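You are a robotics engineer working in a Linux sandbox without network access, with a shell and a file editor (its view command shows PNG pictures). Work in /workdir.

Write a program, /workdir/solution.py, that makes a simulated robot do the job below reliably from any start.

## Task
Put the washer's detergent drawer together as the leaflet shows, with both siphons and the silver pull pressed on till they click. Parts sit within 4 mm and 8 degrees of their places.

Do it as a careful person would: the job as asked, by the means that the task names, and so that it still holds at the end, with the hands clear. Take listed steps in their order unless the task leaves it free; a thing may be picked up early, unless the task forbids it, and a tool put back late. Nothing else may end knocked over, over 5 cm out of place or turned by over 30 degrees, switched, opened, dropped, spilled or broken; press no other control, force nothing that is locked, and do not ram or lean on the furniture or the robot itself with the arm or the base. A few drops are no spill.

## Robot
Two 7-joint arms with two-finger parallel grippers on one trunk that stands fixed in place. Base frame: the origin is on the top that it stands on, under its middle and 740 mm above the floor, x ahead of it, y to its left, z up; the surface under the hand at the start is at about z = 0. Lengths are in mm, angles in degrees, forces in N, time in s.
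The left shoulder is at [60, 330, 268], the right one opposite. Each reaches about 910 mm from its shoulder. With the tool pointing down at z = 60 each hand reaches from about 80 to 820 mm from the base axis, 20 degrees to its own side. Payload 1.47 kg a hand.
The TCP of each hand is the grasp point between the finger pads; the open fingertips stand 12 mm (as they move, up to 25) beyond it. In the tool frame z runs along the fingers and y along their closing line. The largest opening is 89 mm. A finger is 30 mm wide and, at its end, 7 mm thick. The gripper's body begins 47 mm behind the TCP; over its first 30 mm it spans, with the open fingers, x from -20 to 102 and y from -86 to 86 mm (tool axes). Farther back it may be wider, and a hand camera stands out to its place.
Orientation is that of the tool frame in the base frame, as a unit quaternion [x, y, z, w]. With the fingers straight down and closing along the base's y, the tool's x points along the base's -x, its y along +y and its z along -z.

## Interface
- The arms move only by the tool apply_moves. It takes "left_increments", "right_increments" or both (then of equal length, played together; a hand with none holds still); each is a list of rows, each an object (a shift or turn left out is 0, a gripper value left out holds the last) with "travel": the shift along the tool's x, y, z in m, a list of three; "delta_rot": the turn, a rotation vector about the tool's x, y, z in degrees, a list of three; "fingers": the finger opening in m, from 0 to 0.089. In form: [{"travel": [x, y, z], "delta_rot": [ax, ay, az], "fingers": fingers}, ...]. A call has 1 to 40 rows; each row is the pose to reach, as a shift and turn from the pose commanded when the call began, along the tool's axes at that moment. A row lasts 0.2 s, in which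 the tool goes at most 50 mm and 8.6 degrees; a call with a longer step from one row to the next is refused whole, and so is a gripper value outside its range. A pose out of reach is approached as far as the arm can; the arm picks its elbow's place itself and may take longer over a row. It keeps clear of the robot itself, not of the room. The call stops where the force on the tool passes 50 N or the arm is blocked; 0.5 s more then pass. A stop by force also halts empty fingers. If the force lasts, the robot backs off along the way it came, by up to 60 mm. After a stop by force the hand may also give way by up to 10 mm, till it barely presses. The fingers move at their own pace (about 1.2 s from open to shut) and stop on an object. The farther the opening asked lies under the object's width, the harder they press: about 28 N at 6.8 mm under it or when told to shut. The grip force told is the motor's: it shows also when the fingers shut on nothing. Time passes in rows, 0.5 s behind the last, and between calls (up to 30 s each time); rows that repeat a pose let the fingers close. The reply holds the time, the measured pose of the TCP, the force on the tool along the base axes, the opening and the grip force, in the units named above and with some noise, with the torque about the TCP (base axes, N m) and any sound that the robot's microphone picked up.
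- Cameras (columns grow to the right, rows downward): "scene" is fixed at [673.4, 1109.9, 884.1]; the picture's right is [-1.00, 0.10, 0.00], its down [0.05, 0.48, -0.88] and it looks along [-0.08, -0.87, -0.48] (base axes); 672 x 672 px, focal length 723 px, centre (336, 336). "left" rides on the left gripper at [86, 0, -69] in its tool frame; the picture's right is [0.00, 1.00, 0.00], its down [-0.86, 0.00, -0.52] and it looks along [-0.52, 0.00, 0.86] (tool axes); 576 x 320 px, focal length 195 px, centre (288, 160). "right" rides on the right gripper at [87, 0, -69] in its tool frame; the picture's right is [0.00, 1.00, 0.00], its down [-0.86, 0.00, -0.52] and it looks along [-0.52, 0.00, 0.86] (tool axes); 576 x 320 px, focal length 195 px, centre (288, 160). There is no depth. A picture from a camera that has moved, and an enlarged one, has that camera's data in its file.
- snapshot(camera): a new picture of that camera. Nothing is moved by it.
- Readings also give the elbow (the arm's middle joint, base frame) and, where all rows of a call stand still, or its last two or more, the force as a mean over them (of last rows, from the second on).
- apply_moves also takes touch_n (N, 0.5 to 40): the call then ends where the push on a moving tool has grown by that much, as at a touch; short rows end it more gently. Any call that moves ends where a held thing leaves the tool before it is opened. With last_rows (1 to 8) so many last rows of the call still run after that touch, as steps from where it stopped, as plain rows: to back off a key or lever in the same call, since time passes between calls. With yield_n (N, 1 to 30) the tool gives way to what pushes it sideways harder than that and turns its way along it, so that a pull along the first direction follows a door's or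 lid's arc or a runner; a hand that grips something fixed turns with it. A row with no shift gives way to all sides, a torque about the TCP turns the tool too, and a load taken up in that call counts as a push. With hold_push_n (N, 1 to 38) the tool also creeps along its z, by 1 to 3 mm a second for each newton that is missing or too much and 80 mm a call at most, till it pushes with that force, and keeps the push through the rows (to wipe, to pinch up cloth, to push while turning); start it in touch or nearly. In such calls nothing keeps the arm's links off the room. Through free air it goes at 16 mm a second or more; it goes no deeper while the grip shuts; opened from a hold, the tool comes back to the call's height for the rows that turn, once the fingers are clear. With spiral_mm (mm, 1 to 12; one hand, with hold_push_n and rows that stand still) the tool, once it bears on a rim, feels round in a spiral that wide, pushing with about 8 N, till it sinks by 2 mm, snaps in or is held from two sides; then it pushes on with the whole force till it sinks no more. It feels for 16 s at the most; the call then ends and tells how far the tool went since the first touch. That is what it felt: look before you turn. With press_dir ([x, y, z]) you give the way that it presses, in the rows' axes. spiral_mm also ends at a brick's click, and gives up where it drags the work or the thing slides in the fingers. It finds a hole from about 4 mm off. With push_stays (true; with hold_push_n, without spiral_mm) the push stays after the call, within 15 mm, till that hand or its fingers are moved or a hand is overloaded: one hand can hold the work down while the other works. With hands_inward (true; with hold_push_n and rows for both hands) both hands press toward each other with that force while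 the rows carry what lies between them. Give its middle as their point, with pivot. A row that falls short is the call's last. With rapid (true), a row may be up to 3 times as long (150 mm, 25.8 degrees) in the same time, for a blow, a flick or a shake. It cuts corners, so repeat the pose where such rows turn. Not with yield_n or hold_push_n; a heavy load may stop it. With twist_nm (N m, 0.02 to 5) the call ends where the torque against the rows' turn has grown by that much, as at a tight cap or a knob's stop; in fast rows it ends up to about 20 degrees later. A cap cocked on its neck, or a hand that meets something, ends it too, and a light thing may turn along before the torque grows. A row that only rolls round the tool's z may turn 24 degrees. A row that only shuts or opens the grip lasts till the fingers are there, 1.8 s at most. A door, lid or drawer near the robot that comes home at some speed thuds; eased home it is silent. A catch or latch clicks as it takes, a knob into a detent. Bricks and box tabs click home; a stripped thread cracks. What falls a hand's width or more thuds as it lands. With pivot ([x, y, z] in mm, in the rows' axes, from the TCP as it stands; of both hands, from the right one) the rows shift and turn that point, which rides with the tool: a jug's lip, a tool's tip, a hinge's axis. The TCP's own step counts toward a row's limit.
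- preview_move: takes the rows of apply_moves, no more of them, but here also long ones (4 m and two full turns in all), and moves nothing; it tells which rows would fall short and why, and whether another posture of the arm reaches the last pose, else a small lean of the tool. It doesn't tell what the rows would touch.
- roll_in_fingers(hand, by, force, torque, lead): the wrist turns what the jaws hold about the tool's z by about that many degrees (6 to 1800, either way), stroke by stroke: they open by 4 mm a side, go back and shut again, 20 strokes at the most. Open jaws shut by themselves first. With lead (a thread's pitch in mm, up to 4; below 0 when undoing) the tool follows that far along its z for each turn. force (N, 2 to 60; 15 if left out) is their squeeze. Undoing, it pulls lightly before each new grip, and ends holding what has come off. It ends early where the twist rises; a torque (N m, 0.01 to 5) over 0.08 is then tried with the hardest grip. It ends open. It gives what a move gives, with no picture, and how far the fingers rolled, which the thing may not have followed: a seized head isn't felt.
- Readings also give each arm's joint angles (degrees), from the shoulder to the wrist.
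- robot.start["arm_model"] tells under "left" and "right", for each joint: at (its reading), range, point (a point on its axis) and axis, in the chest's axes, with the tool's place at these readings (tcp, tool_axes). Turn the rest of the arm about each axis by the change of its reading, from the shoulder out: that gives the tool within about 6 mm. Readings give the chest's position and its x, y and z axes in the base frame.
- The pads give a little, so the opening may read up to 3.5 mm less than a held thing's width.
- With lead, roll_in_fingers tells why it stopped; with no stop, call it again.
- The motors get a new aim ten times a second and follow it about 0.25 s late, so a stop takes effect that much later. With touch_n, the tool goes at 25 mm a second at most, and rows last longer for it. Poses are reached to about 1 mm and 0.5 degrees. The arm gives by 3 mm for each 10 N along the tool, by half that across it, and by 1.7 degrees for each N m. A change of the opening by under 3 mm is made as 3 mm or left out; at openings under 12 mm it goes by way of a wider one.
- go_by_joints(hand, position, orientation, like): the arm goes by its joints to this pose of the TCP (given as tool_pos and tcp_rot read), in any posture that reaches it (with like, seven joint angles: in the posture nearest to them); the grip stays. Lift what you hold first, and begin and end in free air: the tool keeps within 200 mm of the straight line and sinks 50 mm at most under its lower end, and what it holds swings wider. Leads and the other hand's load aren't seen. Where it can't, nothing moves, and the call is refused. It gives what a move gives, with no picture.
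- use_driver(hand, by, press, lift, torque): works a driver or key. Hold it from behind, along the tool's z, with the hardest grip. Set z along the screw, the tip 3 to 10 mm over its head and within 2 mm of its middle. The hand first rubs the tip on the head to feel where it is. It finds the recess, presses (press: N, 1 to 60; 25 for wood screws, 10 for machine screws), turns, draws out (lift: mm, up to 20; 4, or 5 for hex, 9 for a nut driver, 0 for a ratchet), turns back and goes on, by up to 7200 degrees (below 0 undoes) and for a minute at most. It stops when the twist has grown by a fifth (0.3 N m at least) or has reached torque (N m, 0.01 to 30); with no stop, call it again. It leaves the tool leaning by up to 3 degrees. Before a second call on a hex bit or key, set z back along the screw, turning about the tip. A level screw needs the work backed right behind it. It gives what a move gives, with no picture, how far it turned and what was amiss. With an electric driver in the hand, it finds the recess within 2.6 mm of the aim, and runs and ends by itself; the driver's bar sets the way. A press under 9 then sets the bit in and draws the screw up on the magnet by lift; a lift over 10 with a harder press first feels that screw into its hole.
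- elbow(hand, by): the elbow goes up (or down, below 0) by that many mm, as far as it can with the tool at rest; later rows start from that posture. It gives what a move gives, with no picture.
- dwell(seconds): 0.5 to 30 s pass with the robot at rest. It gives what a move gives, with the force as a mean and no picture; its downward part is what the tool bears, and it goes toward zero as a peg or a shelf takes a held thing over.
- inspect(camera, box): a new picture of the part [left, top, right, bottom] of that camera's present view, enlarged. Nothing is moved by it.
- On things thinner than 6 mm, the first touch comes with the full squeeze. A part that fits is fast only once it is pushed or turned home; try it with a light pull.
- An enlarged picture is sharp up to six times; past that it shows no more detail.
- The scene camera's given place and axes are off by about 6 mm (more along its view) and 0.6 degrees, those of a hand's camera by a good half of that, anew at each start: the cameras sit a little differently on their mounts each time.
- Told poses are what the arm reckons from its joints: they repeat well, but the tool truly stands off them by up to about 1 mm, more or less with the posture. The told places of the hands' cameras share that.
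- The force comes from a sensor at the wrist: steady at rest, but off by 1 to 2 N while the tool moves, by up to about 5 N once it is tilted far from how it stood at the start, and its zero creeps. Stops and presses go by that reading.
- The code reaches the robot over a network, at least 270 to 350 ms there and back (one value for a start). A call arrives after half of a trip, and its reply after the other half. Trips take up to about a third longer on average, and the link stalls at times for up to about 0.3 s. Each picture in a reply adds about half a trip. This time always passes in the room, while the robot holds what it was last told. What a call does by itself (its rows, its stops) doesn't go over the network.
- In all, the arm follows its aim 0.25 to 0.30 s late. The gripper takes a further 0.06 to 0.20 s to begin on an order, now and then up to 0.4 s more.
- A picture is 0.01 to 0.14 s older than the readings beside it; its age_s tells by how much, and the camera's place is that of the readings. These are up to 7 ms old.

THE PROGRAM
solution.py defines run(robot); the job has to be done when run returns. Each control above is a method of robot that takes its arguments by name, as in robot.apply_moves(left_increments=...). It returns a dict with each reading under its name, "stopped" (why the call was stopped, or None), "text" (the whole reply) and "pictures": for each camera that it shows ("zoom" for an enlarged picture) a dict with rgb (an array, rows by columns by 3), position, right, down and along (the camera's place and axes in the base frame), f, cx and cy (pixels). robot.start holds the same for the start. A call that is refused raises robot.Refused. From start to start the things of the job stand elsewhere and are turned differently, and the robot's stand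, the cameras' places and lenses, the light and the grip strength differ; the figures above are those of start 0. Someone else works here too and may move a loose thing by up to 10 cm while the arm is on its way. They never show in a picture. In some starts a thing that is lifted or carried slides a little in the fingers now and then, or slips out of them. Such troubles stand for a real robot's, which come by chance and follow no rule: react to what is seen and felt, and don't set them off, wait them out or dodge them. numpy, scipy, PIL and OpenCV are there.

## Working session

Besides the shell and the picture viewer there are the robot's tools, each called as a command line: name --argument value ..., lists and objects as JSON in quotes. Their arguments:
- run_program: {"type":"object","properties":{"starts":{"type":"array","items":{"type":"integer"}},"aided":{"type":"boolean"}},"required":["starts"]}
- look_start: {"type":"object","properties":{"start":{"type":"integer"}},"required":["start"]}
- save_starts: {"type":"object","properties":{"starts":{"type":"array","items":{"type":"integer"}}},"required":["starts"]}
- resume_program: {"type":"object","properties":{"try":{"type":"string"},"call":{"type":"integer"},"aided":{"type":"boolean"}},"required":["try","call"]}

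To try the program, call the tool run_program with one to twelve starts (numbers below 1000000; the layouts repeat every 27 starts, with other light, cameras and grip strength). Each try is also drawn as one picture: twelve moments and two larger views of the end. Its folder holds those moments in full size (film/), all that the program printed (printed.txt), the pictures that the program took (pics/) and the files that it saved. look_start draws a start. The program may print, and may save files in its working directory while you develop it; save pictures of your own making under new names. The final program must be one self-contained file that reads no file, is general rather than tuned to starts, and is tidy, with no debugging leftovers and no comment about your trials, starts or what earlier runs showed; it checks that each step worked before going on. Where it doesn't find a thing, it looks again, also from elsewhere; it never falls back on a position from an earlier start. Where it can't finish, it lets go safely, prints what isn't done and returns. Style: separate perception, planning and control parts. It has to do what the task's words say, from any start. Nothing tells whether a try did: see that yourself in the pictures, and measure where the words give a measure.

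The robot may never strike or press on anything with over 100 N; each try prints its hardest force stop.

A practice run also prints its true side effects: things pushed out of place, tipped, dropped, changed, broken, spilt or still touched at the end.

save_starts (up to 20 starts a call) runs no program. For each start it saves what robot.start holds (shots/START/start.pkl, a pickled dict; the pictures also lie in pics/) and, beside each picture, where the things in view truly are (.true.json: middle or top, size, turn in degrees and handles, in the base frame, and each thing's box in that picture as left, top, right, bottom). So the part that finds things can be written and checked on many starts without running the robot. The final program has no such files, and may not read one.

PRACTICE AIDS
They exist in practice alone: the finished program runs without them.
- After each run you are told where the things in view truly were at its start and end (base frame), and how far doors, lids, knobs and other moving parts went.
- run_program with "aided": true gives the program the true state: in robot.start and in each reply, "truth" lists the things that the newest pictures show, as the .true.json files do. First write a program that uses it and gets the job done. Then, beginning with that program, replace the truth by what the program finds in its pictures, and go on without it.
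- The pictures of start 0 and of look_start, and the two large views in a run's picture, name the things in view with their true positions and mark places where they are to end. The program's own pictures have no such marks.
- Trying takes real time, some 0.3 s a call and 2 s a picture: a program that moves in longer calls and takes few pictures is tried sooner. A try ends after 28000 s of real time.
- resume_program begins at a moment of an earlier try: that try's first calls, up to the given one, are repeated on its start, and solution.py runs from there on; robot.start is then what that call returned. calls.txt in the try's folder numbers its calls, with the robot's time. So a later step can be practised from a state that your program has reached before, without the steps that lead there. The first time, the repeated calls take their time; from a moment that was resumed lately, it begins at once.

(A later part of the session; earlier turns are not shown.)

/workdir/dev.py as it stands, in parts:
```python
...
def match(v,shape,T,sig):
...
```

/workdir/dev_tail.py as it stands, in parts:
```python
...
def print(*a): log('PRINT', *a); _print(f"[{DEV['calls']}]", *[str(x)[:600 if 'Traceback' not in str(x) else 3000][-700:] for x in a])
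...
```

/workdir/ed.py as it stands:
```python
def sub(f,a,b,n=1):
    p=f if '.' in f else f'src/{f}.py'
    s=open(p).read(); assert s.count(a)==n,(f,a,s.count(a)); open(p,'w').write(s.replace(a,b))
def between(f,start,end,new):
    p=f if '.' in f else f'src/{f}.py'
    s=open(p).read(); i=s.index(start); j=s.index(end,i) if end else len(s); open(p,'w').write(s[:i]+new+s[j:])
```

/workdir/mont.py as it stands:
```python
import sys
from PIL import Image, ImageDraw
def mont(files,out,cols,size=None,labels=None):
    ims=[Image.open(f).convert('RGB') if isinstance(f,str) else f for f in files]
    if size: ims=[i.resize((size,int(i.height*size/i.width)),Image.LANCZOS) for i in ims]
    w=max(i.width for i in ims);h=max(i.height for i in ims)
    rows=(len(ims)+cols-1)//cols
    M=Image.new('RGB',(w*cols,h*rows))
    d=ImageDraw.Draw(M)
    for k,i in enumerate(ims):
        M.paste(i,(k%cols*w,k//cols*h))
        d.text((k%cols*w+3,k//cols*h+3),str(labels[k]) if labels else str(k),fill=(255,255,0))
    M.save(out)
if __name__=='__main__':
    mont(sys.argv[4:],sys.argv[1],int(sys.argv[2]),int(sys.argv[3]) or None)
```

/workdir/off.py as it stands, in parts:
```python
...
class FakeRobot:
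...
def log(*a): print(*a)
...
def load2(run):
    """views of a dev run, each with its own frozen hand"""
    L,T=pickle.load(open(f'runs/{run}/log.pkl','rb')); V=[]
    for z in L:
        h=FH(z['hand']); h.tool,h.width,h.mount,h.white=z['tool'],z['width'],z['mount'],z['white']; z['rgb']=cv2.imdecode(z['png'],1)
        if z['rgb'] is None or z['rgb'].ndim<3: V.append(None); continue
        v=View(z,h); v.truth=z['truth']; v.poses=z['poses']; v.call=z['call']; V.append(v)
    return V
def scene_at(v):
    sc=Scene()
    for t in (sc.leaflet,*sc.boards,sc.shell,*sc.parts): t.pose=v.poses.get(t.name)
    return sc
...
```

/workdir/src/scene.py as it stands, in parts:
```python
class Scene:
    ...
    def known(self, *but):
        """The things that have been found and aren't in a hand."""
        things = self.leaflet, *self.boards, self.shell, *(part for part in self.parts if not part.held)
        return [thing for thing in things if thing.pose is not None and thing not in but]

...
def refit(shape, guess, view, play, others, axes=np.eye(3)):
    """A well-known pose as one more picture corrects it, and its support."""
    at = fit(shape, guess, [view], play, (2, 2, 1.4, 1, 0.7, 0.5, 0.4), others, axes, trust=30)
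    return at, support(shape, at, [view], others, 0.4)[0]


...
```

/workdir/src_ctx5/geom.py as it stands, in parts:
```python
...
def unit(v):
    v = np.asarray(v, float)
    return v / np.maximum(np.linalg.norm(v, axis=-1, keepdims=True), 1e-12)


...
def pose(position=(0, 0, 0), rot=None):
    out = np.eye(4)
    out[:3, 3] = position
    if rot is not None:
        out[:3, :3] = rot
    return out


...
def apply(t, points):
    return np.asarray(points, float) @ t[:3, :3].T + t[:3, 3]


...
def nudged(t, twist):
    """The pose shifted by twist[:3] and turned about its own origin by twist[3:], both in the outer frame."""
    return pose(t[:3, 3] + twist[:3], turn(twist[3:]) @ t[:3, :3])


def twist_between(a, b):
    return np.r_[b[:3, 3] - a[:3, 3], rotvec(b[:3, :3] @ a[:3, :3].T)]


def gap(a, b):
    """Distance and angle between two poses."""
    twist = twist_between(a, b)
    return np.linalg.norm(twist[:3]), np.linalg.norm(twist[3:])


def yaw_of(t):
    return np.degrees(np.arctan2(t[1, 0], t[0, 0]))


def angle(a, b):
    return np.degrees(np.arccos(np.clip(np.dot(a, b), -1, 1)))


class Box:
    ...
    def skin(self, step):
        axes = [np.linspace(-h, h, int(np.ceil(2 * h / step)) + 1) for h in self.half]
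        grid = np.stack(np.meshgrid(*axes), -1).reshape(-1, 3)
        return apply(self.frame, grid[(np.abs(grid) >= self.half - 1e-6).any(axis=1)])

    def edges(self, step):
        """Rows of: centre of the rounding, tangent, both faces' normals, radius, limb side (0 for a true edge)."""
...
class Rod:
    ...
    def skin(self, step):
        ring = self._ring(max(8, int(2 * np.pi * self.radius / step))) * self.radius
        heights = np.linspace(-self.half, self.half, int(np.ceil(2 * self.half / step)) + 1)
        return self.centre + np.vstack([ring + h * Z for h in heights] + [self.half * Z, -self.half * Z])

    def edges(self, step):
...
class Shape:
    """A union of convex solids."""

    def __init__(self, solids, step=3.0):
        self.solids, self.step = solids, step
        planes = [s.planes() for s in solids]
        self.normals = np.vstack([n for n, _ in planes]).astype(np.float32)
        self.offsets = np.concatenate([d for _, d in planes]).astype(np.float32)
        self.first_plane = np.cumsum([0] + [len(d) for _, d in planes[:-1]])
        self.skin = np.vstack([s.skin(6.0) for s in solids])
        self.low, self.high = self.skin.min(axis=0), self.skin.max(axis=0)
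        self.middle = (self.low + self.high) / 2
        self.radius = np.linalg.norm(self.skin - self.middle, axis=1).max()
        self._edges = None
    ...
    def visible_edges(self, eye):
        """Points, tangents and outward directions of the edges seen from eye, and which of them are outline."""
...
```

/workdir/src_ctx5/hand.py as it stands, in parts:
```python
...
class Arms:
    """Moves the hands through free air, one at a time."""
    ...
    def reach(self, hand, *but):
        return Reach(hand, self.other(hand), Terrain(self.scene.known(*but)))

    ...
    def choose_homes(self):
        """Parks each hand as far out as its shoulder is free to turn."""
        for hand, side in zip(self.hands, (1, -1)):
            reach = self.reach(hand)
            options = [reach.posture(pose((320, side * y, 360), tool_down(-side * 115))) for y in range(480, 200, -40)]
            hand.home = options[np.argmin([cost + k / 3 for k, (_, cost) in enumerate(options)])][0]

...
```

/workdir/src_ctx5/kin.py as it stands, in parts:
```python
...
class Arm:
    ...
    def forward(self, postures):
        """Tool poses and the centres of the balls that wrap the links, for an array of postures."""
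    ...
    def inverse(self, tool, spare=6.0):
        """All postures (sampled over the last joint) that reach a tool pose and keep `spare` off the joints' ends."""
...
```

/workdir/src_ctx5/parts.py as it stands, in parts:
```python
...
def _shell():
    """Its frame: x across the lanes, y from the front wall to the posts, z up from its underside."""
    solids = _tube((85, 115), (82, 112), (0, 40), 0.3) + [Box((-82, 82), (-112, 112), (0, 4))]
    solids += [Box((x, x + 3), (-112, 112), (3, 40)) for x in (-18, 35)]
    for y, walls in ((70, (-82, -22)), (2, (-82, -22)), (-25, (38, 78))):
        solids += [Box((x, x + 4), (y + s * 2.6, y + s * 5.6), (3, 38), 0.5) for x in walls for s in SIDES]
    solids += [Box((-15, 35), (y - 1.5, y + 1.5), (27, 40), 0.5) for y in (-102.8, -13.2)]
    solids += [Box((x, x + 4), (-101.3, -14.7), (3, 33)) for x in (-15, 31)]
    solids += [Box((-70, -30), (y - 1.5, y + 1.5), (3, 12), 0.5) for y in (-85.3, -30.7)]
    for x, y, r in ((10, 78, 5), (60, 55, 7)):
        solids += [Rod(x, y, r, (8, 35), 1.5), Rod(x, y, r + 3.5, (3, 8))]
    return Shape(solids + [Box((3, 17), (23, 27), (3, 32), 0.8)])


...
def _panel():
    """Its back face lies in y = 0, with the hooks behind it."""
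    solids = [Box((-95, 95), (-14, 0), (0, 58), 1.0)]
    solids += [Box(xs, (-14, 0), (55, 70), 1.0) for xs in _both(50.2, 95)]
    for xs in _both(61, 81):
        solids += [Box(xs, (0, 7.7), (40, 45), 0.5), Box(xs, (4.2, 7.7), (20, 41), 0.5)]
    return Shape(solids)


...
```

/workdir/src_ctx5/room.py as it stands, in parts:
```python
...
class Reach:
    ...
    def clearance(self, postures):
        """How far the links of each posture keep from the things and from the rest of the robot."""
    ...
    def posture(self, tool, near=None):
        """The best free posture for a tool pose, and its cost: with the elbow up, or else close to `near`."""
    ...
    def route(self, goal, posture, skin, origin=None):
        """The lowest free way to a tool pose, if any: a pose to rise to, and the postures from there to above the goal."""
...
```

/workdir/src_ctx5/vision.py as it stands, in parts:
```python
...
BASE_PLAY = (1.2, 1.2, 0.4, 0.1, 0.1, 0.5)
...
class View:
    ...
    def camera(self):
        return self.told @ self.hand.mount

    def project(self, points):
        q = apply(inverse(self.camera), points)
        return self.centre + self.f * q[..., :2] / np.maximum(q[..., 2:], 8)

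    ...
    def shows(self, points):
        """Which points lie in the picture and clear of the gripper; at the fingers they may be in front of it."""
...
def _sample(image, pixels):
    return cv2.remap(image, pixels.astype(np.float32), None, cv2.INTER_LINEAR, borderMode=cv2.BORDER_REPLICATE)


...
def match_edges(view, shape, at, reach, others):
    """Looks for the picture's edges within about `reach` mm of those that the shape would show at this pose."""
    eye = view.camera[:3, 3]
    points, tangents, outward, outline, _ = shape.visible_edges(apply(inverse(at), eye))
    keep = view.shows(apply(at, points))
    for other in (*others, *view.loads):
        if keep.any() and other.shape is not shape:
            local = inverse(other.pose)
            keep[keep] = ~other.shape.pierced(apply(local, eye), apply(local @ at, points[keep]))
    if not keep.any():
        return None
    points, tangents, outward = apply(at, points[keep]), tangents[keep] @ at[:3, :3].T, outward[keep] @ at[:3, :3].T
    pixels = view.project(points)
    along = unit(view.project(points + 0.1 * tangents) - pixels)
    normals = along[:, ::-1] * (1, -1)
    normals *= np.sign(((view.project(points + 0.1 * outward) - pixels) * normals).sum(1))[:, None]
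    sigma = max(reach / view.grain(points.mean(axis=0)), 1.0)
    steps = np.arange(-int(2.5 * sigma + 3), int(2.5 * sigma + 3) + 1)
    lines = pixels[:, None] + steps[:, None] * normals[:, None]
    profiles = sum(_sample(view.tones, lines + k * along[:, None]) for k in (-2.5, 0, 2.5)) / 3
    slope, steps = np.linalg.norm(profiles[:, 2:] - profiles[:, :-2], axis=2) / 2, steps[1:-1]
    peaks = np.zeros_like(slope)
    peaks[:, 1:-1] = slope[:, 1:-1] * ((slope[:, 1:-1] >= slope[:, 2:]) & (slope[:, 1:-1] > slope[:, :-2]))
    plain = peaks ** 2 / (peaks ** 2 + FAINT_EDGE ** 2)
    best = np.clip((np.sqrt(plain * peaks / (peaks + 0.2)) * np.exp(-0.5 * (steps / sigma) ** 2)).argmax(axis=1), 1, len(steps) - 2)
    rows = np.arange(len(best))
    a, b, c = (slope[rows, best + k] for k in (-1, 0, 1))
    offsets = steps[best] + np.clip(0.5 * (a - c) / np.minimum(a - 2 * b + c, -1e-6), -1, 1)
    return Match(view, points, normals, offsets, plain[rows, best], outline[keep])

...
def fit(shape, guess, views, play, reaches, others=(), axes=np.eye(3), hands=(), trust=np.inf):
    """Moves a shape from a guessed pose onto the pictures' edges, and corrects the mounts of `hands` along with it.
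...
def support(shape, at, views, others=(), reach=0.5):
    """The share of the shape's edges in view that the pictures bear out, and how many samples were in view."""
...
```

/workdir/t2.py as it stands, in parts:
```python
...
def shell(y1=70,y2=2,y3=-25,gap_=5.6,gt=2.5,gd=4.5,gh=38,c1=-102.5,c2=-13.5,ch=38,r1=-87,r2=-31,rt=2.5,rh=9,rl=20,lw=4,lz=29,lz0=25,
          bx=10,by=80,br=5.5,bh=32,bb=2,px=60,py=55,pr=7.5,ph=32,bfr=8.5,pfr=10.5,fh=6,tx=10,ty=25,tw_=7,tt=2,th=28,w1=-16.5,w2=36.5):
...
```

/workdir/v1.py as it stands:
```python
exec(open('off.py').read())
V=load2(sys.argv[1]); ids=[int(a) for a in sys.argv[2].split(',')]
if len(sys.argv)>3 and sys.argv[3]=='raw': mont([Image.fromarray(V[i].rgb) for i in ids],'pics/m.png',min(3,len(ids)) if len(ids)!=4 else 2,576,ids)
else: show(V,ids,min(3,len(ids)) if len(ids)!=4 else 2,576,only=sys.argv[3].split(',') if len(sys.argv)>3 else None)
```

View /workdir/runs/018_start24/film.png

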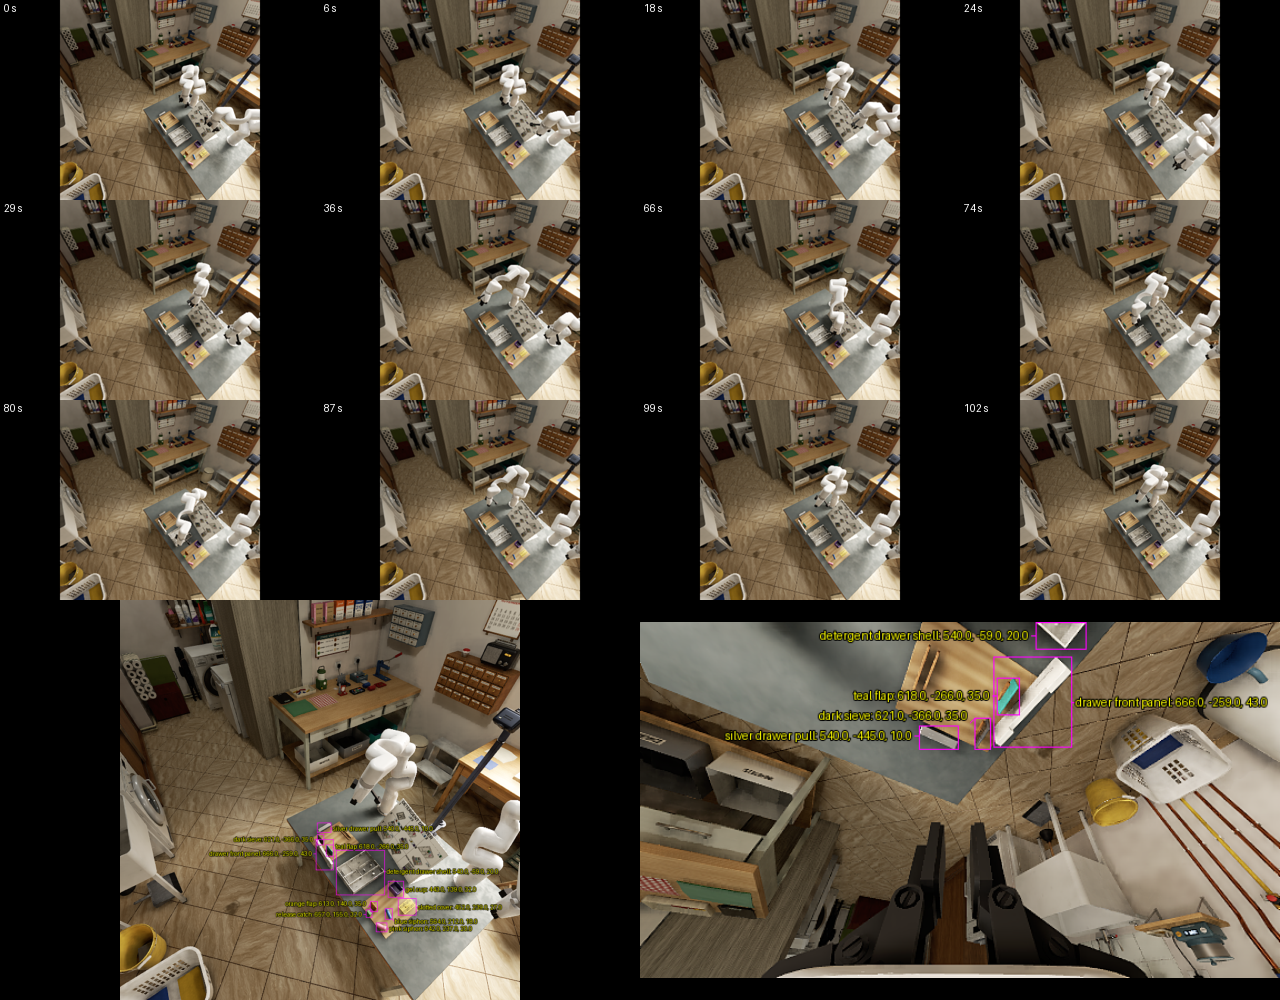

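```bash
cd /workdir && sed -n 1,25p t26.py | cut -c1-220; cat > t27.py <<'EOF'
exec(open('off.py').read())
V=load2('018_start24'); v=V[-1]; sc=scene_at(v)
A=Arms(FakeRobot(24),sc)
v7=V[7]
sc0=scene_at(V[8])
A.scene=sc0; A.choose_homes(); A.scene=sc
for h in A.hands: print(h.name,h.home,h.arm.forward(h.home)[0][:3,3])
h=A.hands[1]; h.tool=v.tool; h.width=14
R=A.reach(h)
q=h.arm.inverse(h.tool); print(len(q)); h.joints=R.posture(h.tool)[0]; print(h.joints,h.tool[:3,3])
print('home clearance',R.clearance(h.home[None]),A.scene.leaflet.middle, sc0.leaflet.middle)
print(R.posture(h.arm.forward(h.home)[0],h.home))
path=np.linspace(h.joints,h.home,20); print(R.clearance(path))
print(R.route(h.arm.forward(h.home)[0],h.home,h.skin()))
EOF
python t27.py
```

```text
"""plans for random fallen poses: t26.py run part-index n where(table|shell)"""
exec(open('off.py').read())
exec(open('dev_tail.py').read().split('def describe')[1].split('class Spy')[0].join(['def describe','']))
def setup(run,idx):
    f=sorted(glob.glob(f'runs/{run}/state_*.pkl'),key=lambda s:int(s.split('_')[-1][:-4])); st=pickle.load(open(f[min(idx,len(f)-1)],'rb'))
    class R: start=st['start']
    for n,p in R.start['pictures'].items(): p['rgb']=np.zeros((320,576,3),np.uint8)
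    sc=Scene(); A=Arms(R,sc)
    for t in (sc.leaflet,*sc.boards,sc.shell,*sc.parts): t.pose,t.fitted=st['things'][t.name]
    for p in sc.parts[:idx]: p.pose=p.base.pose@pose(p.seat); p.fitted=True
    for h in A.hands: h.mount,h.white,h.home,h.tool,h.joints,h.width=st['hands'][h.name]; h.joints=h.home; h.tool=h.arm.forward(h.home)[0]
    return sc,A
if __name__=='__main__':
  rng=np.random.default_rng(int(sys.argv[4]) if len(sys.argv)>4 else 0); where=sys.argv[3]
  for idx in map(int,sys.argv[1].split(',')):
    for k in range(int(sys.argv[2])):
        run=rng.choice(['017_start0','017_start13','017_start2','017_start25','017_start20']); sc,A=setup(run,idx); p=sc.parts[idx]
        ter=Terrain(sc.known(p)); rest=p.rests[1+k%(len(p.rests)-1)] if not p.ribbed else p.rests[1]
        for _ in range(20000):
            s=rng.random(); c=p.middle*s+(1-s)*apply(sc.shell.pose,p.seat)+np.r_[rng.normal(0,45,2),0]; rot=turn(Z,rng.random()*360)@rest
            body=(p.shape.skin-p.shape.middle)@rot.T; h=ter.height(c+body); inside=(np.abs(apply(inverse(sc.shell.pose),c)[:2])<(85,115)).all()
            if h.max()-h.min()<0.6 and h.max()<10 and inside==(where=='shell'): break
        else: continue
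        c[2]=h.max()-body[:,2].min(); p.pose=pose(c-rot@p.shape.middle,rot); t0=time.time()
        tr=plan_step(A.reaches(A.nearest(c),p),p,sc.boards)
left [-27.72 -34.07  -1.58 125.86  -0.89  88.2   36.  ] [319.98 480.03 360.  ]
right [-60.4  -37.26  20.3  125.51  12.12  89.99  21.  ] [ 320. -480.  360.]
126
[ 63.91  -0.82 -46.23 132.73 -22.57  47.44 -87.  ] [ 494.  -243.   149.7]
home clearance [42.] [200.45 -25.97 132.38] [200.45 -25.97 132.38]
(array([-60.4 , -37.26,  20.3 , 125.51,  12.12,  89.99,  21.  ]), np.float64(3.836950179731957e-05))
[ 42.  42.  42.  42.  42.  42.  42.  42.  14. -10. -10. -10. -10. -10. -10. -10. -10.   0.  26.  42.]
None
```

```bash
cd /workdir && cat > t28.py <<'EOF'
exec(open('off.py').read())
run=sys.argv[1]
V=load2(run); lines=open(f'runs/{run}/log.txt').read().splitlines()
import re
for l in lines:
    if 'calibrate' in l: print(l)
for i,v in enumerate(V[:24]):
    if v is not None: print(i,v.hand.name,v.call,round(v.f),v.camera[:3,3].round(),round(yaw_of(v.tool)),round(angle(v.camera[:3,2],-Z)))
EOF
python t28.py 018_start19; python v1.py 018_start19 8,9,10,11,15,16,17,18,90,116 shell; grep -h calibrate runs/01[678]*/log.txt | cut -c1-170
```

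```text
[29 v11 84s] calibrate right [0.61 0.64 0.58 0.63] [ 1.29 2.77 5.23 0.25 -0.61 -0.18] |T d=[-0.3 0.3 0.2] tilt 0/0 dyaw 0.3
[47 v18 120s] calibrate left [0.65 0.51 0.55 0.60] [ 0.35 1.6 4.75 -0.75 -0.11 0.06] |T d=[1.7 1.6 0.2] tilt 0/0 dyaw 0.3
0 left 0 195 [285. 340. 395.] -180 31
1 right 0 195 [370. -69. 326.] 180 31
2 left 8 195 [432. 150. 480.] 0 19
3 left 10 195 [622. 129. 450.] 0 16
4 left 12 195 [632. 380. 438.] 0 1
5 right 15 195 [ 430. -151.  480.] 0 19
6 right 17 195 [ 619. -129.  450.] 0 16
7 right 19 195 [ 630. -380.  438.] 0 1
8 right 22 195 [620. 169. 275.] 30 31
9 right 24 195 [457.   9. 212.] -180 31
10 right 27 195 [666. -19. 201.] -60 46
11 right 29 195 [438. 259. 212.] 90 31
12 right 31 195 [669. -74. 239.] 90 31
13 right 33 195 [402. -74. 237.] 90 31
14 right 35 195 [535.  72. 198.] 90 46
15 left 39 195 [616. 174. 276.] 30 31
16 left 42 195 [452.  11. 212.] -180 31
17 left 44 195 [703.  28. 211.] -90 31
18 left 47 195 [534. 318. 212.] 150 31
19 left 49 195 [549. 538. 238.] 150 32
20 left 51 195 [416. 307. 231.] 150 31
21 left 53 195 [357. 496. 194.] 150 47
22 right 57 374 [696. -86. 200.] -60 31
23 right 59 325 [563. -68. 162.] -120 46
[28 v13 72s] calibrate right [0.55 0.63 0.63 0.60] [-1.68 -3.33 -7.04 -0.32 -0.03 0.15] |T d=[ 0.2 1. -1.1] tilt 0/0 dyaw -0.6
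[43 v20 103s] calibrate left [0.52 0.61 0.60 0.62] [-3.5 1.67 -8.49 -0.31 -0.05 0.12] |T d=[ 0.3 0.7 -1.1] tilt 0/0 dyaw -0.4
[29 v13 81s] calibrate right [0.61 0.68 0.68 0.66] [ 1.6 0.63 2.81 -0.17 0.02 0.04] |T d=[0.1 1.4 1.1] tilt 0/0 dyaw 0.3
[46 v20 112s] calibrate left [0.68 0.75 0.70 0.79] [ 0.66 -0.94 5.92 -0.19 -0.01 0.2 ] |T d=[-0.1 0.4 0.8] tilt 0/0 dyaw 0.0
[28 v13 80s] calibrate right [0.70 0.72 0.72 0.69] [-1.99 -1.71 -1.33 -0.13 0.15 -0.09] |T d=[ 0.6 -0.3 -0.1] tilt 0/0 dyaw 0.4
[43 v20 115s] calibrate left [0.53 0.62 0.62 0.61] [ 2.66 -4.11 -0.99 -0.61 -0.15 0.2 ] |T d=[ 0.1 -1.1 -0.1] tilt 0/0 dyaw 0.3
[28 v13 78s] calibrate right [0.58 0.69 0.69 0.62] [-2.73 1.93 -0.03 -0.14 0.07 0.09] |T d=[ 0.4 -1. -0.6] tilt 0/0 dyaw 0.1
[44 v20 113s] calibrate left [0.68 0.77 0.67 0.76] [ 0.16 -0.39 -4.97 -0.16 -0.2 0.14] |T d=[-0.1 0.5 -0.6] tilt 0/0 dyaw -0.1
[28 v13 75s] calibrate right [0.57 0.68 0.65 0.69] [ 0.22 3.22 -0.32 -0.35 0.26 0.38] |T d=[-0.7 -1.5 -0.2] tilt 0/0 dyaw -0.4
[50 v23 118s] calibrate left [0.71 0.72 0.71 0.71] [-1.44 -2.85 -1.35 0.12 -0.32 0.28] |T d=[-0.8 0.6 -0.4] tilt 0/0 dyaw -0.2
[28 v13 73s] calibrate right [0.74 0.75 0.70 0.72] [ 1.39 0.21 2.69 0. -0.53 -0.02] |T d=[ 0.4 -0. -0.3] tilt 0/0 dyaw 0.1
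[43 v20 105s] calibrate left [0.66 0.71 0.69 0.70] [ 0.8 -2.77 -2.52 0.26 -0.44 -0.5 ] |T d=[-0.6 -0.5 -0.3] tilt 0/0 dyaw -0.0
[28 v13 74s] calibrate right [0.48 0.60 0.61 0.57] [-3.33 3.27 2.29 0.4 -0.26 -0.08] |T d=[ 0.6 0.2 -0.6] tilt 0/0 dyaw 0.2
[43 v20 102s] calibrate left [0.53 0.61 0.67 0.62] [-2.99 0.76 -3.41 0.51 0.25 -0.54] |T d=[ 0.7 -0.5 -0.7] tilt 0/0 dyaw 0.5
[28 v13 78s] calibrate right [0.72 0.74 0.71 0.75] [-0.4 -3.15 -1.58 -0.19 0.01 -0.05] |T d=[ 0.1 -0.1 -0.7] tilt 0/0 dyaw 0.3
[43 v20 108s] calibrate left [0.54 0.60 0.64 0.69] [ 0.15 1.29 -0.1 0.16 -0.21 0.04] |T d=[ 0. -0.6 -0.7] tilt 0/0 dyaw 0.2
[31 v11 87s] calibrate right [0.62 0.68 0.67 0.65] [ 1.43 0.25 2.75 -0.26 0.06 -0. ] |T d=[-0.1 1.2 1.2] tilt 0/0 dyaw 0.3
[49 v18 121s] calibrate left [0.70 0.76 0.71 0.79] [ 0.59 -0.86 6.03 -0.16 -0. 0.19] |T d=[-0. 0.3 1.1] tilt 0/0 dyaw 0.0
[30 v11 88s] calibrate right [0.69 0.72 0.75 0.70] [-1.4 -0.9 -1.33 0.04 0.01 -0.09] |T d=[ 0.7 -0.3 -0.1] tilt 0/0 dyaw 0.3
[47 v18 126s] calibrate left [0.53 0.60 0.63 0.62] [ 2.67 -3.92 -0.98 -0.55 -0.16 0.22] |T d=[ 0.1 -1.1 -0.1] tilt 0/0 dyaw 0.2
[29 v11 84s] calibrate right [0.61 0.64 0.58 0.63] [ 1.29 2.77 5.23 0.25 -0.61 -0.18] |T d=[-0.3 0.3 0.2] tilt 0/0 dyaw 0.3
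[47 v18 120s] calibrate left [0.65 0.51 0.55 0.60] [ 0.35 1.6 4.75 -0.75 -0.11 0.06] |T d=[1.7 1.6 0.2] tilt 0/0 dyaw 0.3
[44 v17 117s] calibrate right [0.56 0.69 0.68 0.63] [ 0.32 3.33 -0.22 -0.35 0.25 0.3 ] |T d=[-0.7 -1.5 -0.4] tilt 0/0 dyaw -0.3
[70 v27 169s] calibrate left [0.72 0.73 0.71 0.70] [-0.91 -2.78 -1.78 0.12 -0.47 0.39] |T d=[-0.8 0.5 -0.2] tilt 0/0 dyaw -0.4
[30 v11 80s] calibrate right [0.70 0.69 0.68 0.73] [ 1.6 2.25 -1.87 0.49 0.07 -0.37] |T d=[ 0.9 0.5 -0. ] tilt 0/0 dyaw 0.2
[30 v11 82s] calibrate right [0.50 0.62 0.60 0.59] [-2.57 3.89 2.23 0.57 -0.4 -0.16] |T d=[ 0.4 0.3 -0.6] tilt 0/0 dyaw 0.1
[47 v18 116s] calibrate left [0.53 0.61 0.66 0.64] [-2.9 0.68 -3.42 0.52 0.23 -0.5 ] |T d=[ 0.6 -0.6 -0.7] tilt 0/0 dyaw 0.4
[29 v11 78s] calibrate right [0.60 0.67 0.62 0.64] [-0.93 1.53 -1.65 -0. 0.01 -0.19] |T d=[-1.3 -0.5 0.5] tilt 0/0 dyaw -0.3
[47 v18 116s] calibrate left [0.48 0.57 0.60 0.57] [ 3.25 0.8 -3.53 -0.61 -0.2 -0.22] |T d=[-0.2 0.3 0.4] tilt 0/0 dyaw -0.1
[30 v11 85s] calibrate right [0.68 0.74 0.69 0.77] [-0.49 -3.13 -1.86 -0.2 0.04 -0.06] |T d=[ 0.1 -0.1 -0.6] tilt 0/0 dyaw 0.3
[47 v18 118s] calibrate left [0.57 0.59 0.64 0.67] [ 0.39 0.75 -0.13 0.06 -0.25 0.02] |T d=[-0.1 -0.5 -0.6] tilt 0/0 dyaw 0.2
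```

View /workdir/pics/m.png

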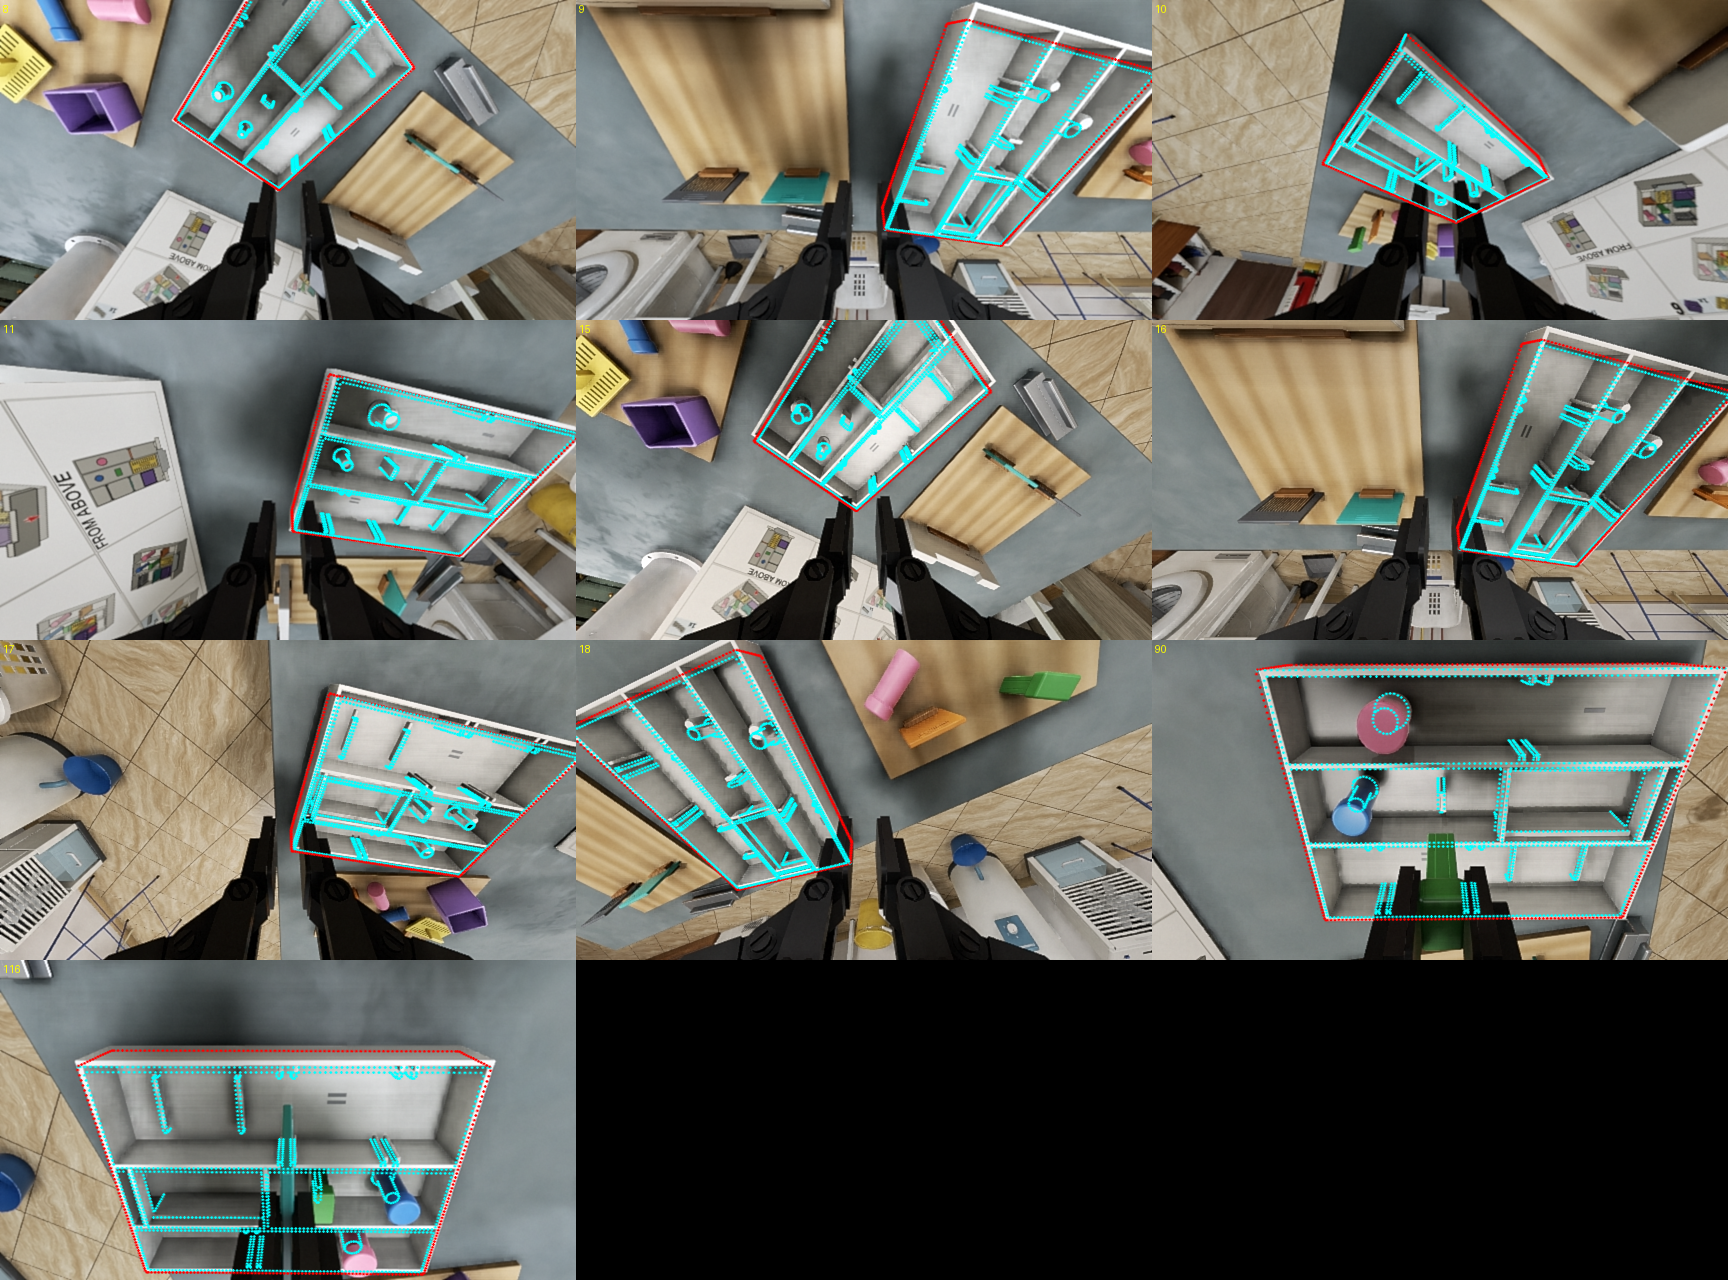

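```bash
cd /workdir && cat > t29.py <<'EOF'
exec(open('off.py').read())
def log(*a): pass
run=sys.argv[1]; ids=list(map(int,sys.argv[2].split(',')))
V=load2(run); W=[V[i] for i in ids]; h=W[0].hand
for v in W: v.hand=h
sc=scene_at(W[0]); shell=sc.shell; T=W[-1].truth
rng=np.random.default_rng(0)
for k in range(8):
    h.mount=np.eye(4) if k==0 else nudged(np.eye(4),np.r_[rng.normal(0,2,3),rng.normal(0,.3,3)])
    t0=time.time()
    at=fit(shell.shape,shell.pose,W,(10,10,.3,.1,.1,3),(6,6,4,4,2.5,2.5,1.5,1,.7,.5,.4),hands=[h])
    print(np.array([support(shell.shape,at,[v])[0] for v in W]),twist_between(np.eye(4),h.mount),apply(at,shell.shape.middle)-T['detergent drawer shell']['centre'],round(time.time()-t0,1))
for v in W:
    best=[]
    for dx,dy in itertools.product((0,-3,3),repeat=2):
        a,s=refit(shell.shape,at@pose((dx,dy,0)),v,(2,2,.4,.1,.1,.5),[]); best.append((s,twist_between(at,a)))
    print(max(best,key=lambda b:b[0]))
EOF
export OMP_NUM_THREADS=1 OPENBLAS_NUM_THREADS=1; python t29.py 018_start19 15,16,17,18;  python t29.py 018_start19 8,9,10,11
```

```text
[0.65 0.51 0.55 0.6 ] [ 0.35  1.6   4.75 -0.75 -0.11  0.06] [1.73 1.6  0.21] 0.6
[0.64 0.51 0.55 0.6 ] [ 0.38  1.66  4.76 -0.74 -0.11  0.05] [1.73 1.6  0.21] 0.5
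[0.65 0.6  0.56 0.71] [-0.19  3.44  5.37 -0.48  0.16 -0.49] [1.11 1.36 0.21] 0.5
[0.61 0.54 0.55 0.59] [ 0.55  1.97  4.69 -0.66 -0.15  0.01] [1.64 1.49 0.21] 0.5
[0.52 0.57 0.54 0.59] [ 1.2   3.55  4.02 -0.14 -0.2   0.13] [0.85 1.91 0.2 ] 0.5
[0.65 0.51 0.55 0.6 ] [ 0.34  1.59  4.75 -0.76 -0.1   0.06] [1.73 1.6  0.21] 0.5
[0.52 0.57 0.54 0.59] [ 1.2   3.56  4.02 -0.14 -0.2   0.13] [0.85 1.91 0.2 ] 0.5
[0.52 0.57 0.54 0.59] [ 1.2   3.56  4.03 -0.14 -0.2   0.13] [0.85 1.91 0.2 ] 0.5
(np.float64(0.6225370757129046), array([ 3.11, -0.19,  0.  , -0.  , -0.  , -0.19]))
(np.float64(0.6560259638834987), array([-2.75,  0.21,  0.1 ,  0.01,  0.  , -0.05]))
(np.float64(0.6533347758968688), array([-1.09, -3.81,  0.03, -0.  , -0.  , -0.03]))
(np.float64(0.679388566255223), array([-2.8 ,  0.78,  0.09, -0.  ,  0.  , -0.05]))
[0.61 0.64 0.58 0.63] [ 1.29  2.77  5.23  0.25 -0.61 -0.18] [-0.31  0.26  0.2 ] 0.5
[0.61 0.64 0.58 0.63] [ 1.31  2.76  5.24  0.25 -0.61 -0.18] [-0.31  0.26  0.2 ] 0.5
[0.61 0.64 0.58 0.63] [ 1.27  2.7   5.2   0.23 -0.61 -0.18] [-0.32  0.28  0.19] 0.5
[0.61 0.64 0.58 0.63] [ 1.37  2.73  5.21  0.24 -0.63 -0.18] [-0.3   0.26  0.19] 0.5
[0.61 0.64 0.58 0.63] [ 1.31  2.76  5.23  0.25 -0.62 -0.18] [-0.31  0.26  0.2 ] 0.5
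[0.61 0.64 0.58 0.63] [ 1.3   2.76  5.23  0.25 -0.61 -0.18] [-0.31  0.26  0.2 ] 0.4
[0.61 0.64 0.58 0.63] [ 1.3   2.76  5.23  0.25 -0.61 -0.18] [-0.31  0.26  0.2 ] 0.4
[0.61 0.64 0.58 0.63] [ 1.31  2.77  5.24  0.25 -0.62 -0.18] [-0.31  0.26  0.2 ] 0.4
(np.float64(0.5925849224961576), array([-0.04,  0.16, -0.  , -0.  , -0.  , -0.09]))
(np.float64(0.6253274847810841), array([ 0.01, -0.  ,  0.01,  0.  ,  0.  ,  0.03]))
(np.float64(0.5624454666610448), array([-0.05, -0.1 , -0.02,  0.  , -0.  ,  0.02]))
(np.float64(0.6069663436932146), array([-0.02,  0.06, -0.02,  0.  ,  0.  , -0.  ]))
```

```bash
cd /workdir && cat > t30.py <<'EOF'
exec(open('off.py').read())
import re
def log(*a): pass
def glances(run,what='glance shell'):
    return [(int(m[1]),float(m[2])) for l in open(f'runs/{run}/log.txt') if (m:=re.match(r'\[\d+ v(\d+) \d+s\] '+what+r' ([\d.]+)',l))]
if __name__=='__main__':
  for run in sorted(os.path.basename(r) for r in glob.glob('runs/01[78]_*')):
    G=glances(run)
    if not G: continue
    V=load2(run); out=[]
    for i,s in G[::4][:6]:
        v=V[i]; sc=scene_at(v); sh=sc.shell.shape
        at,s2=max((refit(sh,sc.shell.pose@pose((dx,dy,0)),v,(2,2,.4,.1,.1,.5),sc.known(sc.shell)) for dx,dy in itertools.product((0,-3,3),repeat=2)),key=lambda r:r[1])
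        P,t,o,outl,idx=sh.visible_edges(apply(inverse(at),v.camera[:3,3])); e=sh.edges[idx]
        n1,n2=e[:,6:9],e[:,9:12]; top=(np.maximum(n1[:,2],n2[:,2])>.9)&(e[:,13]==0); inward=-(n1+n2-Z)
        W=apply(at,P); keep=top&v.shows(W); W=W[keep]; d=unit(v.project(W+.1*inward[keep]@at[:3,:3].T)-v.project(W)); px=v.project(W)
        g=(_sample(v.tones,(px+1.5*d)[:,None])-_sample(v.tones,(px-1.5*d)[:,None]))[:,0].mean(axis=1)
        out.append(f'{s:.2f}>{s2:.2f} +{(g>.05).mean():.2f} -{(g<-.05).mean():.2f}')
    print(run,' | '.join(out),flush=True)
EOF
export OMP_NUM_THREADS=1 OPENBLAS_NUM_THREADS=1; timeout 550 python t30.py
```

```text
017_start0 0.67>0.61 +0.90 -0.02 | 0.51>0.60 +0.69 -0.20 | 0.72>0.72 +0.93 -0.04 | 0.70>0.70 +0.90 -0.03 | 0.68>0.68 +0.95 -0.01 | 0.74>0.74 +0.89 -0.02
017_start13 0.50>0.76 +0.90 -0.05 | 0.85>0.82 +0.91 -0.03 | 0.79>0.79 +0.93 -0.04 | 0.74>0.73 +0.88 -0.04 | 0.77>0.76 +0.91 -0.01 | 0.76>0.70 +0.73 -0.11
017_start17 0.70>0.66 +0.91 -0.04 | 0.64>0.62 +0.87 -0.08 | 0.69>0.69 +0.95 -0.03 | 0.78>0.79 +0.92 -0.03 | 0.79>0.79 +0.93 -0.02
017_start2 0.84>0.77 +0.83 -0.05 | 0.88>0.86 +0.88 -0.09 | 0.81>0.81 +0.80 -0.09 | 0.75>0.75 +0.92 -0.03 | 0.73>0.72 +0.90 -0.04 | 0.85>0.85 +0.78 -0.08
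017_start20 0.31>0.56 +0.58 -0.25 | 0.80>0.77 +0.90 -0.04 | 0.75>0.74 +0.93 -0.04 | 0.75>0.75 +0.87 -0.08 | 0.75>0.75 +0.79 -0.08 | 0.73>0.69 +0.78 -0.11
017_start25 0.70>0.68 +0.90 -0.02 | 0.77>0.76 +0.94 -0.03 | 0.79>0.76 +0.87 -0.03 | 0.80>0.80 +0.92 -0.04 | 0.85>0.85 +0.89 -0.02 | 0.78>0.78 +0.93 -0.03
017_start6 0.71>0.66 +0.87 -0.02 | 0.51>0.56 +0.91 -0.03 | 0.71>0.71 +0.86 -0.07
017_start9 0.66>0.64 +0.87 -0.01 | 0.65>0.71 +0.82 -0.02 | 0.66>0.68 +0.93 -0.04
018_start13 0.52>0.57 +0.90 -0.07 | 0.84>0.82 +0.91 -0.02 | 0.81>0.81 +0.93 -0.04 | 0.72>0.71 +0.87 -0.05 | 0.71>0.70 +0.90 -0.03 | 0.81>0.81 +0.79 -0.06
018_start17 0.69>0.63 +0.88 -0.01 | 0.70>0.67 +0.89 -0.03 | 0.72>0.72 +0.90 -0.04 | 0.78>0.77 +0.92 -0.03 | 0.87>0.86 +0.89 -0.03 | 0.65>0.66 +0.82 -0.06
018_start19 0.61>0.58 +0.80 -0.08 | 0.55>0.56 +0.84 -0.05 | 0.73>0.73 +0.86 -0.08 | 0.72>0.72 +0.82 -0.08 | 0.52>0.72 +0.89 -0.07 | 0.78>0.76 +0.87 -0.03
018_start20 0.58>0.58 +0.76 -0.10 | 0.77>0.73 +0.88 -0.04 | 0.76>0.76 +0.94 -0.03 | 0.78>0.78 +0.93 -0.02 | 0.58>0.75 +0.74 -0.08
018_start6 0.71>0.67 +0.86 -0.02 | 0.62>0.61 +0.93 -0.03 | 0.70>0.70 +0.83 -0.09 | 0.68>0.68 +0.87 -0.03 | 0.67>0.66 +0.84 -0.06 | 0.64>0.61 +0.82 -0.09
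018_start8 0.65>0.60 +0.80 -0.05 | 0.69>0.65 +0.86 -0.06 | 0.68>0.68 +0.92 -0.01 | 0.71>0.70 +0.88 -0.03 | 0.75>0.75 +0.87 -0.03 | 0.66>0.66 +0.76 -0.07
018_start9 0.68>0.64 +0.73 -0.10 | 0.76>0.70 +0.81 -0.04 | 0.63>0.63 +0.79 -0.08 | 0.82>0.82 +0.92 -0.03 | 0.85>0.84 +0.93 -0.03 | 0.75>0.75 +0.86 -0.04
```

```bash
cd /workdir && cat > e3.py <<'EOF'
exec(open('ed.py').read())
sub('geom','''    """A union of convex solids."""

    def __init__(self, solids, step=3.0):
        self.solids, self.step = solids, step
''','''    """A union of convex solids; of a pale one, the faces that look up are brighter than what shows beside them."""

    def __init__(self, solids, step=3.0, pale=False):
        self.solids, self.step, self.pale = solids, step, pale
''')
sub('parts','''(3, 32), 0.8)])''','''(3, 32), 0.8)], pale=True)''')
sub('parts','''(20, 41), 0.5)]
    return Shape(solids)''','''(20, 41), 0.5)]
    return Shape(solids, pale=True)''')
sub('vision','''    points, tangents, outward, outline, _ = shape.visible_edges(apply(inverse(at), eye))
    keep =''','''    points, tangents, outward, outline, index = shape.visible_edges(apply(inverse(at), eye))
    keep =''')
sub('vision','''    slope, steps = np.linalg.norm(profiles[:, 2:] - profiles[:, :-2], axis=2) / 2, steps[1:-1]
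''','''    change, steps = (profiles[:, 2:] - profiles[:, :-2]) / 2, steps[1:-1]
    slope = np.linalg.norm(change, axis=2)
    if shape.pale:
        faces = shape.edges[index[keep], 6:12].reshape(-1, 2, 3) @ at[:3, :3].T
        brighter = ((view.project(points - 0.1 * faces.sum(axis=1) * (1, 1, 0)) - pixels) * normals).sum(1)
        slope *= change.sum(axis=2) * (brighter * (faces[..., 2].max(axis=1) > 0.95))[:, None] >= 0
''')
EOF
python e3.py; cat > t31.py <<'EOF'
exec(open('t30.py').read().split("if __name__")[0])
rng=np.random.default_rng(0); res=collections.defaultdict(list); shares=[]
for run in ['017_start0','017_start20','018_start19','018_start9','018_start8','018_start6']:
    G=glances(run); V=load2(run)
    for i,s in G[1::5][:5]:
        v=V[i]; sc=scene_at(v); sh=sc.shell.shape; O=sc.known(sc.shell); sh.pale=True
        at,s2=max((refit(sh,sc.shell.pose@pose((dx,dy,0)),v,(2,2,.4,.1,.1,.5),O) for dx,dy in itertools.product((0,-3,3),repeat=2)),key=lambda r:r[1])
        shares.append((s,s2))
        for d in (2,4,6):
            a=rng.random()*6.28; g=nudged(at,np.r_[d*np.cos(a),d*np.sin(a),0,0,0,rng.normal(0,.1*d)])
            for name,pale,play,reaches in (('A',False,BASE_PLAY,(2,2,1.4,1,.7,.5,.4)),('B',True,BASE_PLAY,(2,2,1.4,1,.7,.5,.4)),('C',True,(3,3,.4,.1,.1,.7),(4,3,2,2,1.4,1,.7,.5,.4)),('D',True,(3,3,.4,.1,.1,.7),(6,6,4,3,2,1.4,1,.7,.5,.4))):
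                sh.pale=pale; f=fit(sh,g,[v],play,reaches,O,trust=30)
                res[name,d].append((gap(f,at)[0],support(sh,f,[v],O,.4)[0]))
print(np.array(shares).T)
for k,r in sorted(res.items()):
    r=np.array(r); ok=r[:,0]<.6; print(k,f'ok {ok.mean():.2f}','bad shares',r[~ok,1])
EOF
export OMP_NUM_THREADS=1 OPENBLAS_NUM_THREADS=1; python t29.py 018_start19 15,16,17,18; timeout 500 python t31.py
```

```text
[0.67 0.69 0.71 0.73] [ 0.23  5.72  6.16 -0.15 -0.15  0.04] [0.71 0.82 0.21] 0.7
[0.67 0.69 0.71 0.73] [ 0.23  5.72  6.16 -0.15 -0.15  0.04] [0.71 0.82 0.21] 0.6
[0.67 0.69 0.71 0.73] [ 0.23  5.72  6.16 -0.15 -0.15  0.04] [0.71 0.82 0.21] 0.6
[0.67 0.69 0.71 0.73] [ 0.23  5.72  6.16 -0.15 -0.15  0.04] [0.71 0.82 0.21] 0.6
[0.67 0.69 0.71 0.73] [ 0.23  5.72  6.16 -0.15 -0.15  0.04] [0.71 0.82 0.21] 0.6
[0.67 0.69 0.71 0.73] [ 0.23  5.72  6.16 -0.15 -0.15  0.04] [0.71 0.82 0.21] 0.6
[0.67 0.69 0.71 0.73] [ 0.23  5.72  6.16 -0.15 -0.15  0.04] [0.71 0.82 0.21] 0.6
[0.67 0.69 0.71 0.73] [ 0.23  5.72  6.16 -0.15 -0.15  0.04] [0.71 0.82 0.21] 0.6
(np.float64(0.6535442296120441), array([-0.05,  0.18,  0.04, -0.  ,  0.  , -0.07]))
(np.float64(0.6816308706780799), array([ 0.12,  0.28, -0.09,  0.  , -0.  ,  0.06]))
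(np.float64(0.6852264095111303), array([-0.1 , -0.17, -0.01, -0.  , -0.  ,  0.02]))
(np.float64(0.7084688108842601), array([-0.08, -0.21, -0.11, -0.  ,  0.  , -0.03]))
[[0.64 0.72 0.75 0.68 0.83 0.79 0.67 0.76 0.75 0.72 0.6  0.63 0.74 0.52 0.8  0.7  0.66 0.68 0.85 0.73 0.67 0.67 0.66 0.75 0.68 0.66 0.72 0.76 0.67 0.63]
 [0.6  0.71 0.74 0.7  0.72 0.7  0.66 0.75 0.74 0.72 0.5  0.61 0.71 0.71 0.79 0.66 0.68 0.67 0.84 0.56 0.62 0.66 0.65 0.74 0.58 0.64 0.68 0.76 0.66 0.6 ]]
('A', 2) ok 0.80 bad shares [0.62 0.54 0.48 0.63 0.62 0.51]
('A', 4) ok 0.00 bad shares [0.48 0.56 0.53 0.64 0.62 0.4  0.34 0.46 0.52 0.68 0.3  0.34 0.57 0.51 0.54 0.42 0.59 0.65 0.47 0.42 0.51 0.4  0.5  0.58 0.47 0.52 0.42 0.59 0.45 0.42]
('A', 6) ok 0.00 bad shares [0.35 0.4  0.45 0.46 0.57 0.56 0.32 0.37 0.43 0.42 0.35 0.39 0.35 0.29 0.5  0.43 0.33 0.24 0.55 0.33 0.38 0.38 0.43 0.41 0.31 0.37 0.39 0.39 0.32 0.26]
('B', 2) ok 1.00 bad shares []
('B', 4) ok 0.00 bad shares [0.41 0.39 0.31 0.49 0.47 0.66 0.43 0.5  0.34 0.57 0.47 0.24 0.43 0.37 0.32 0.27 0.58 0.5  0.52 0.3  0.39 0.49 0.3  0.42 0.28 0.39 0.63 0.32 0.56 0.48]
('B', 6) ok 0.00 bad shares [0.08 0.11 0.11 0.43 0.36 0.51 0.37 0.27 0.11 0.4  0.26 0.3  0.34 0.41 0.11 0.41 0.29 0.19 0.51 0.17 0.24 0.49 0.29 0.12 0.14 0.28 0.15 0.3  0.24 0.14]
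('C', 2) ok 1.00 bad shares []
('C', 4) ok 0.97 bad shares [0.57]
('C', 6) ok 0.73 bad shares [0.45 0.36 0.41 0.25 0.42 0.52 0.51 0.35]
('D', 2) ok 1.00 bad shares []
('D', 4) ok 1.00 bad shares []
('D', 6) ok 1.00 bad shares []
```

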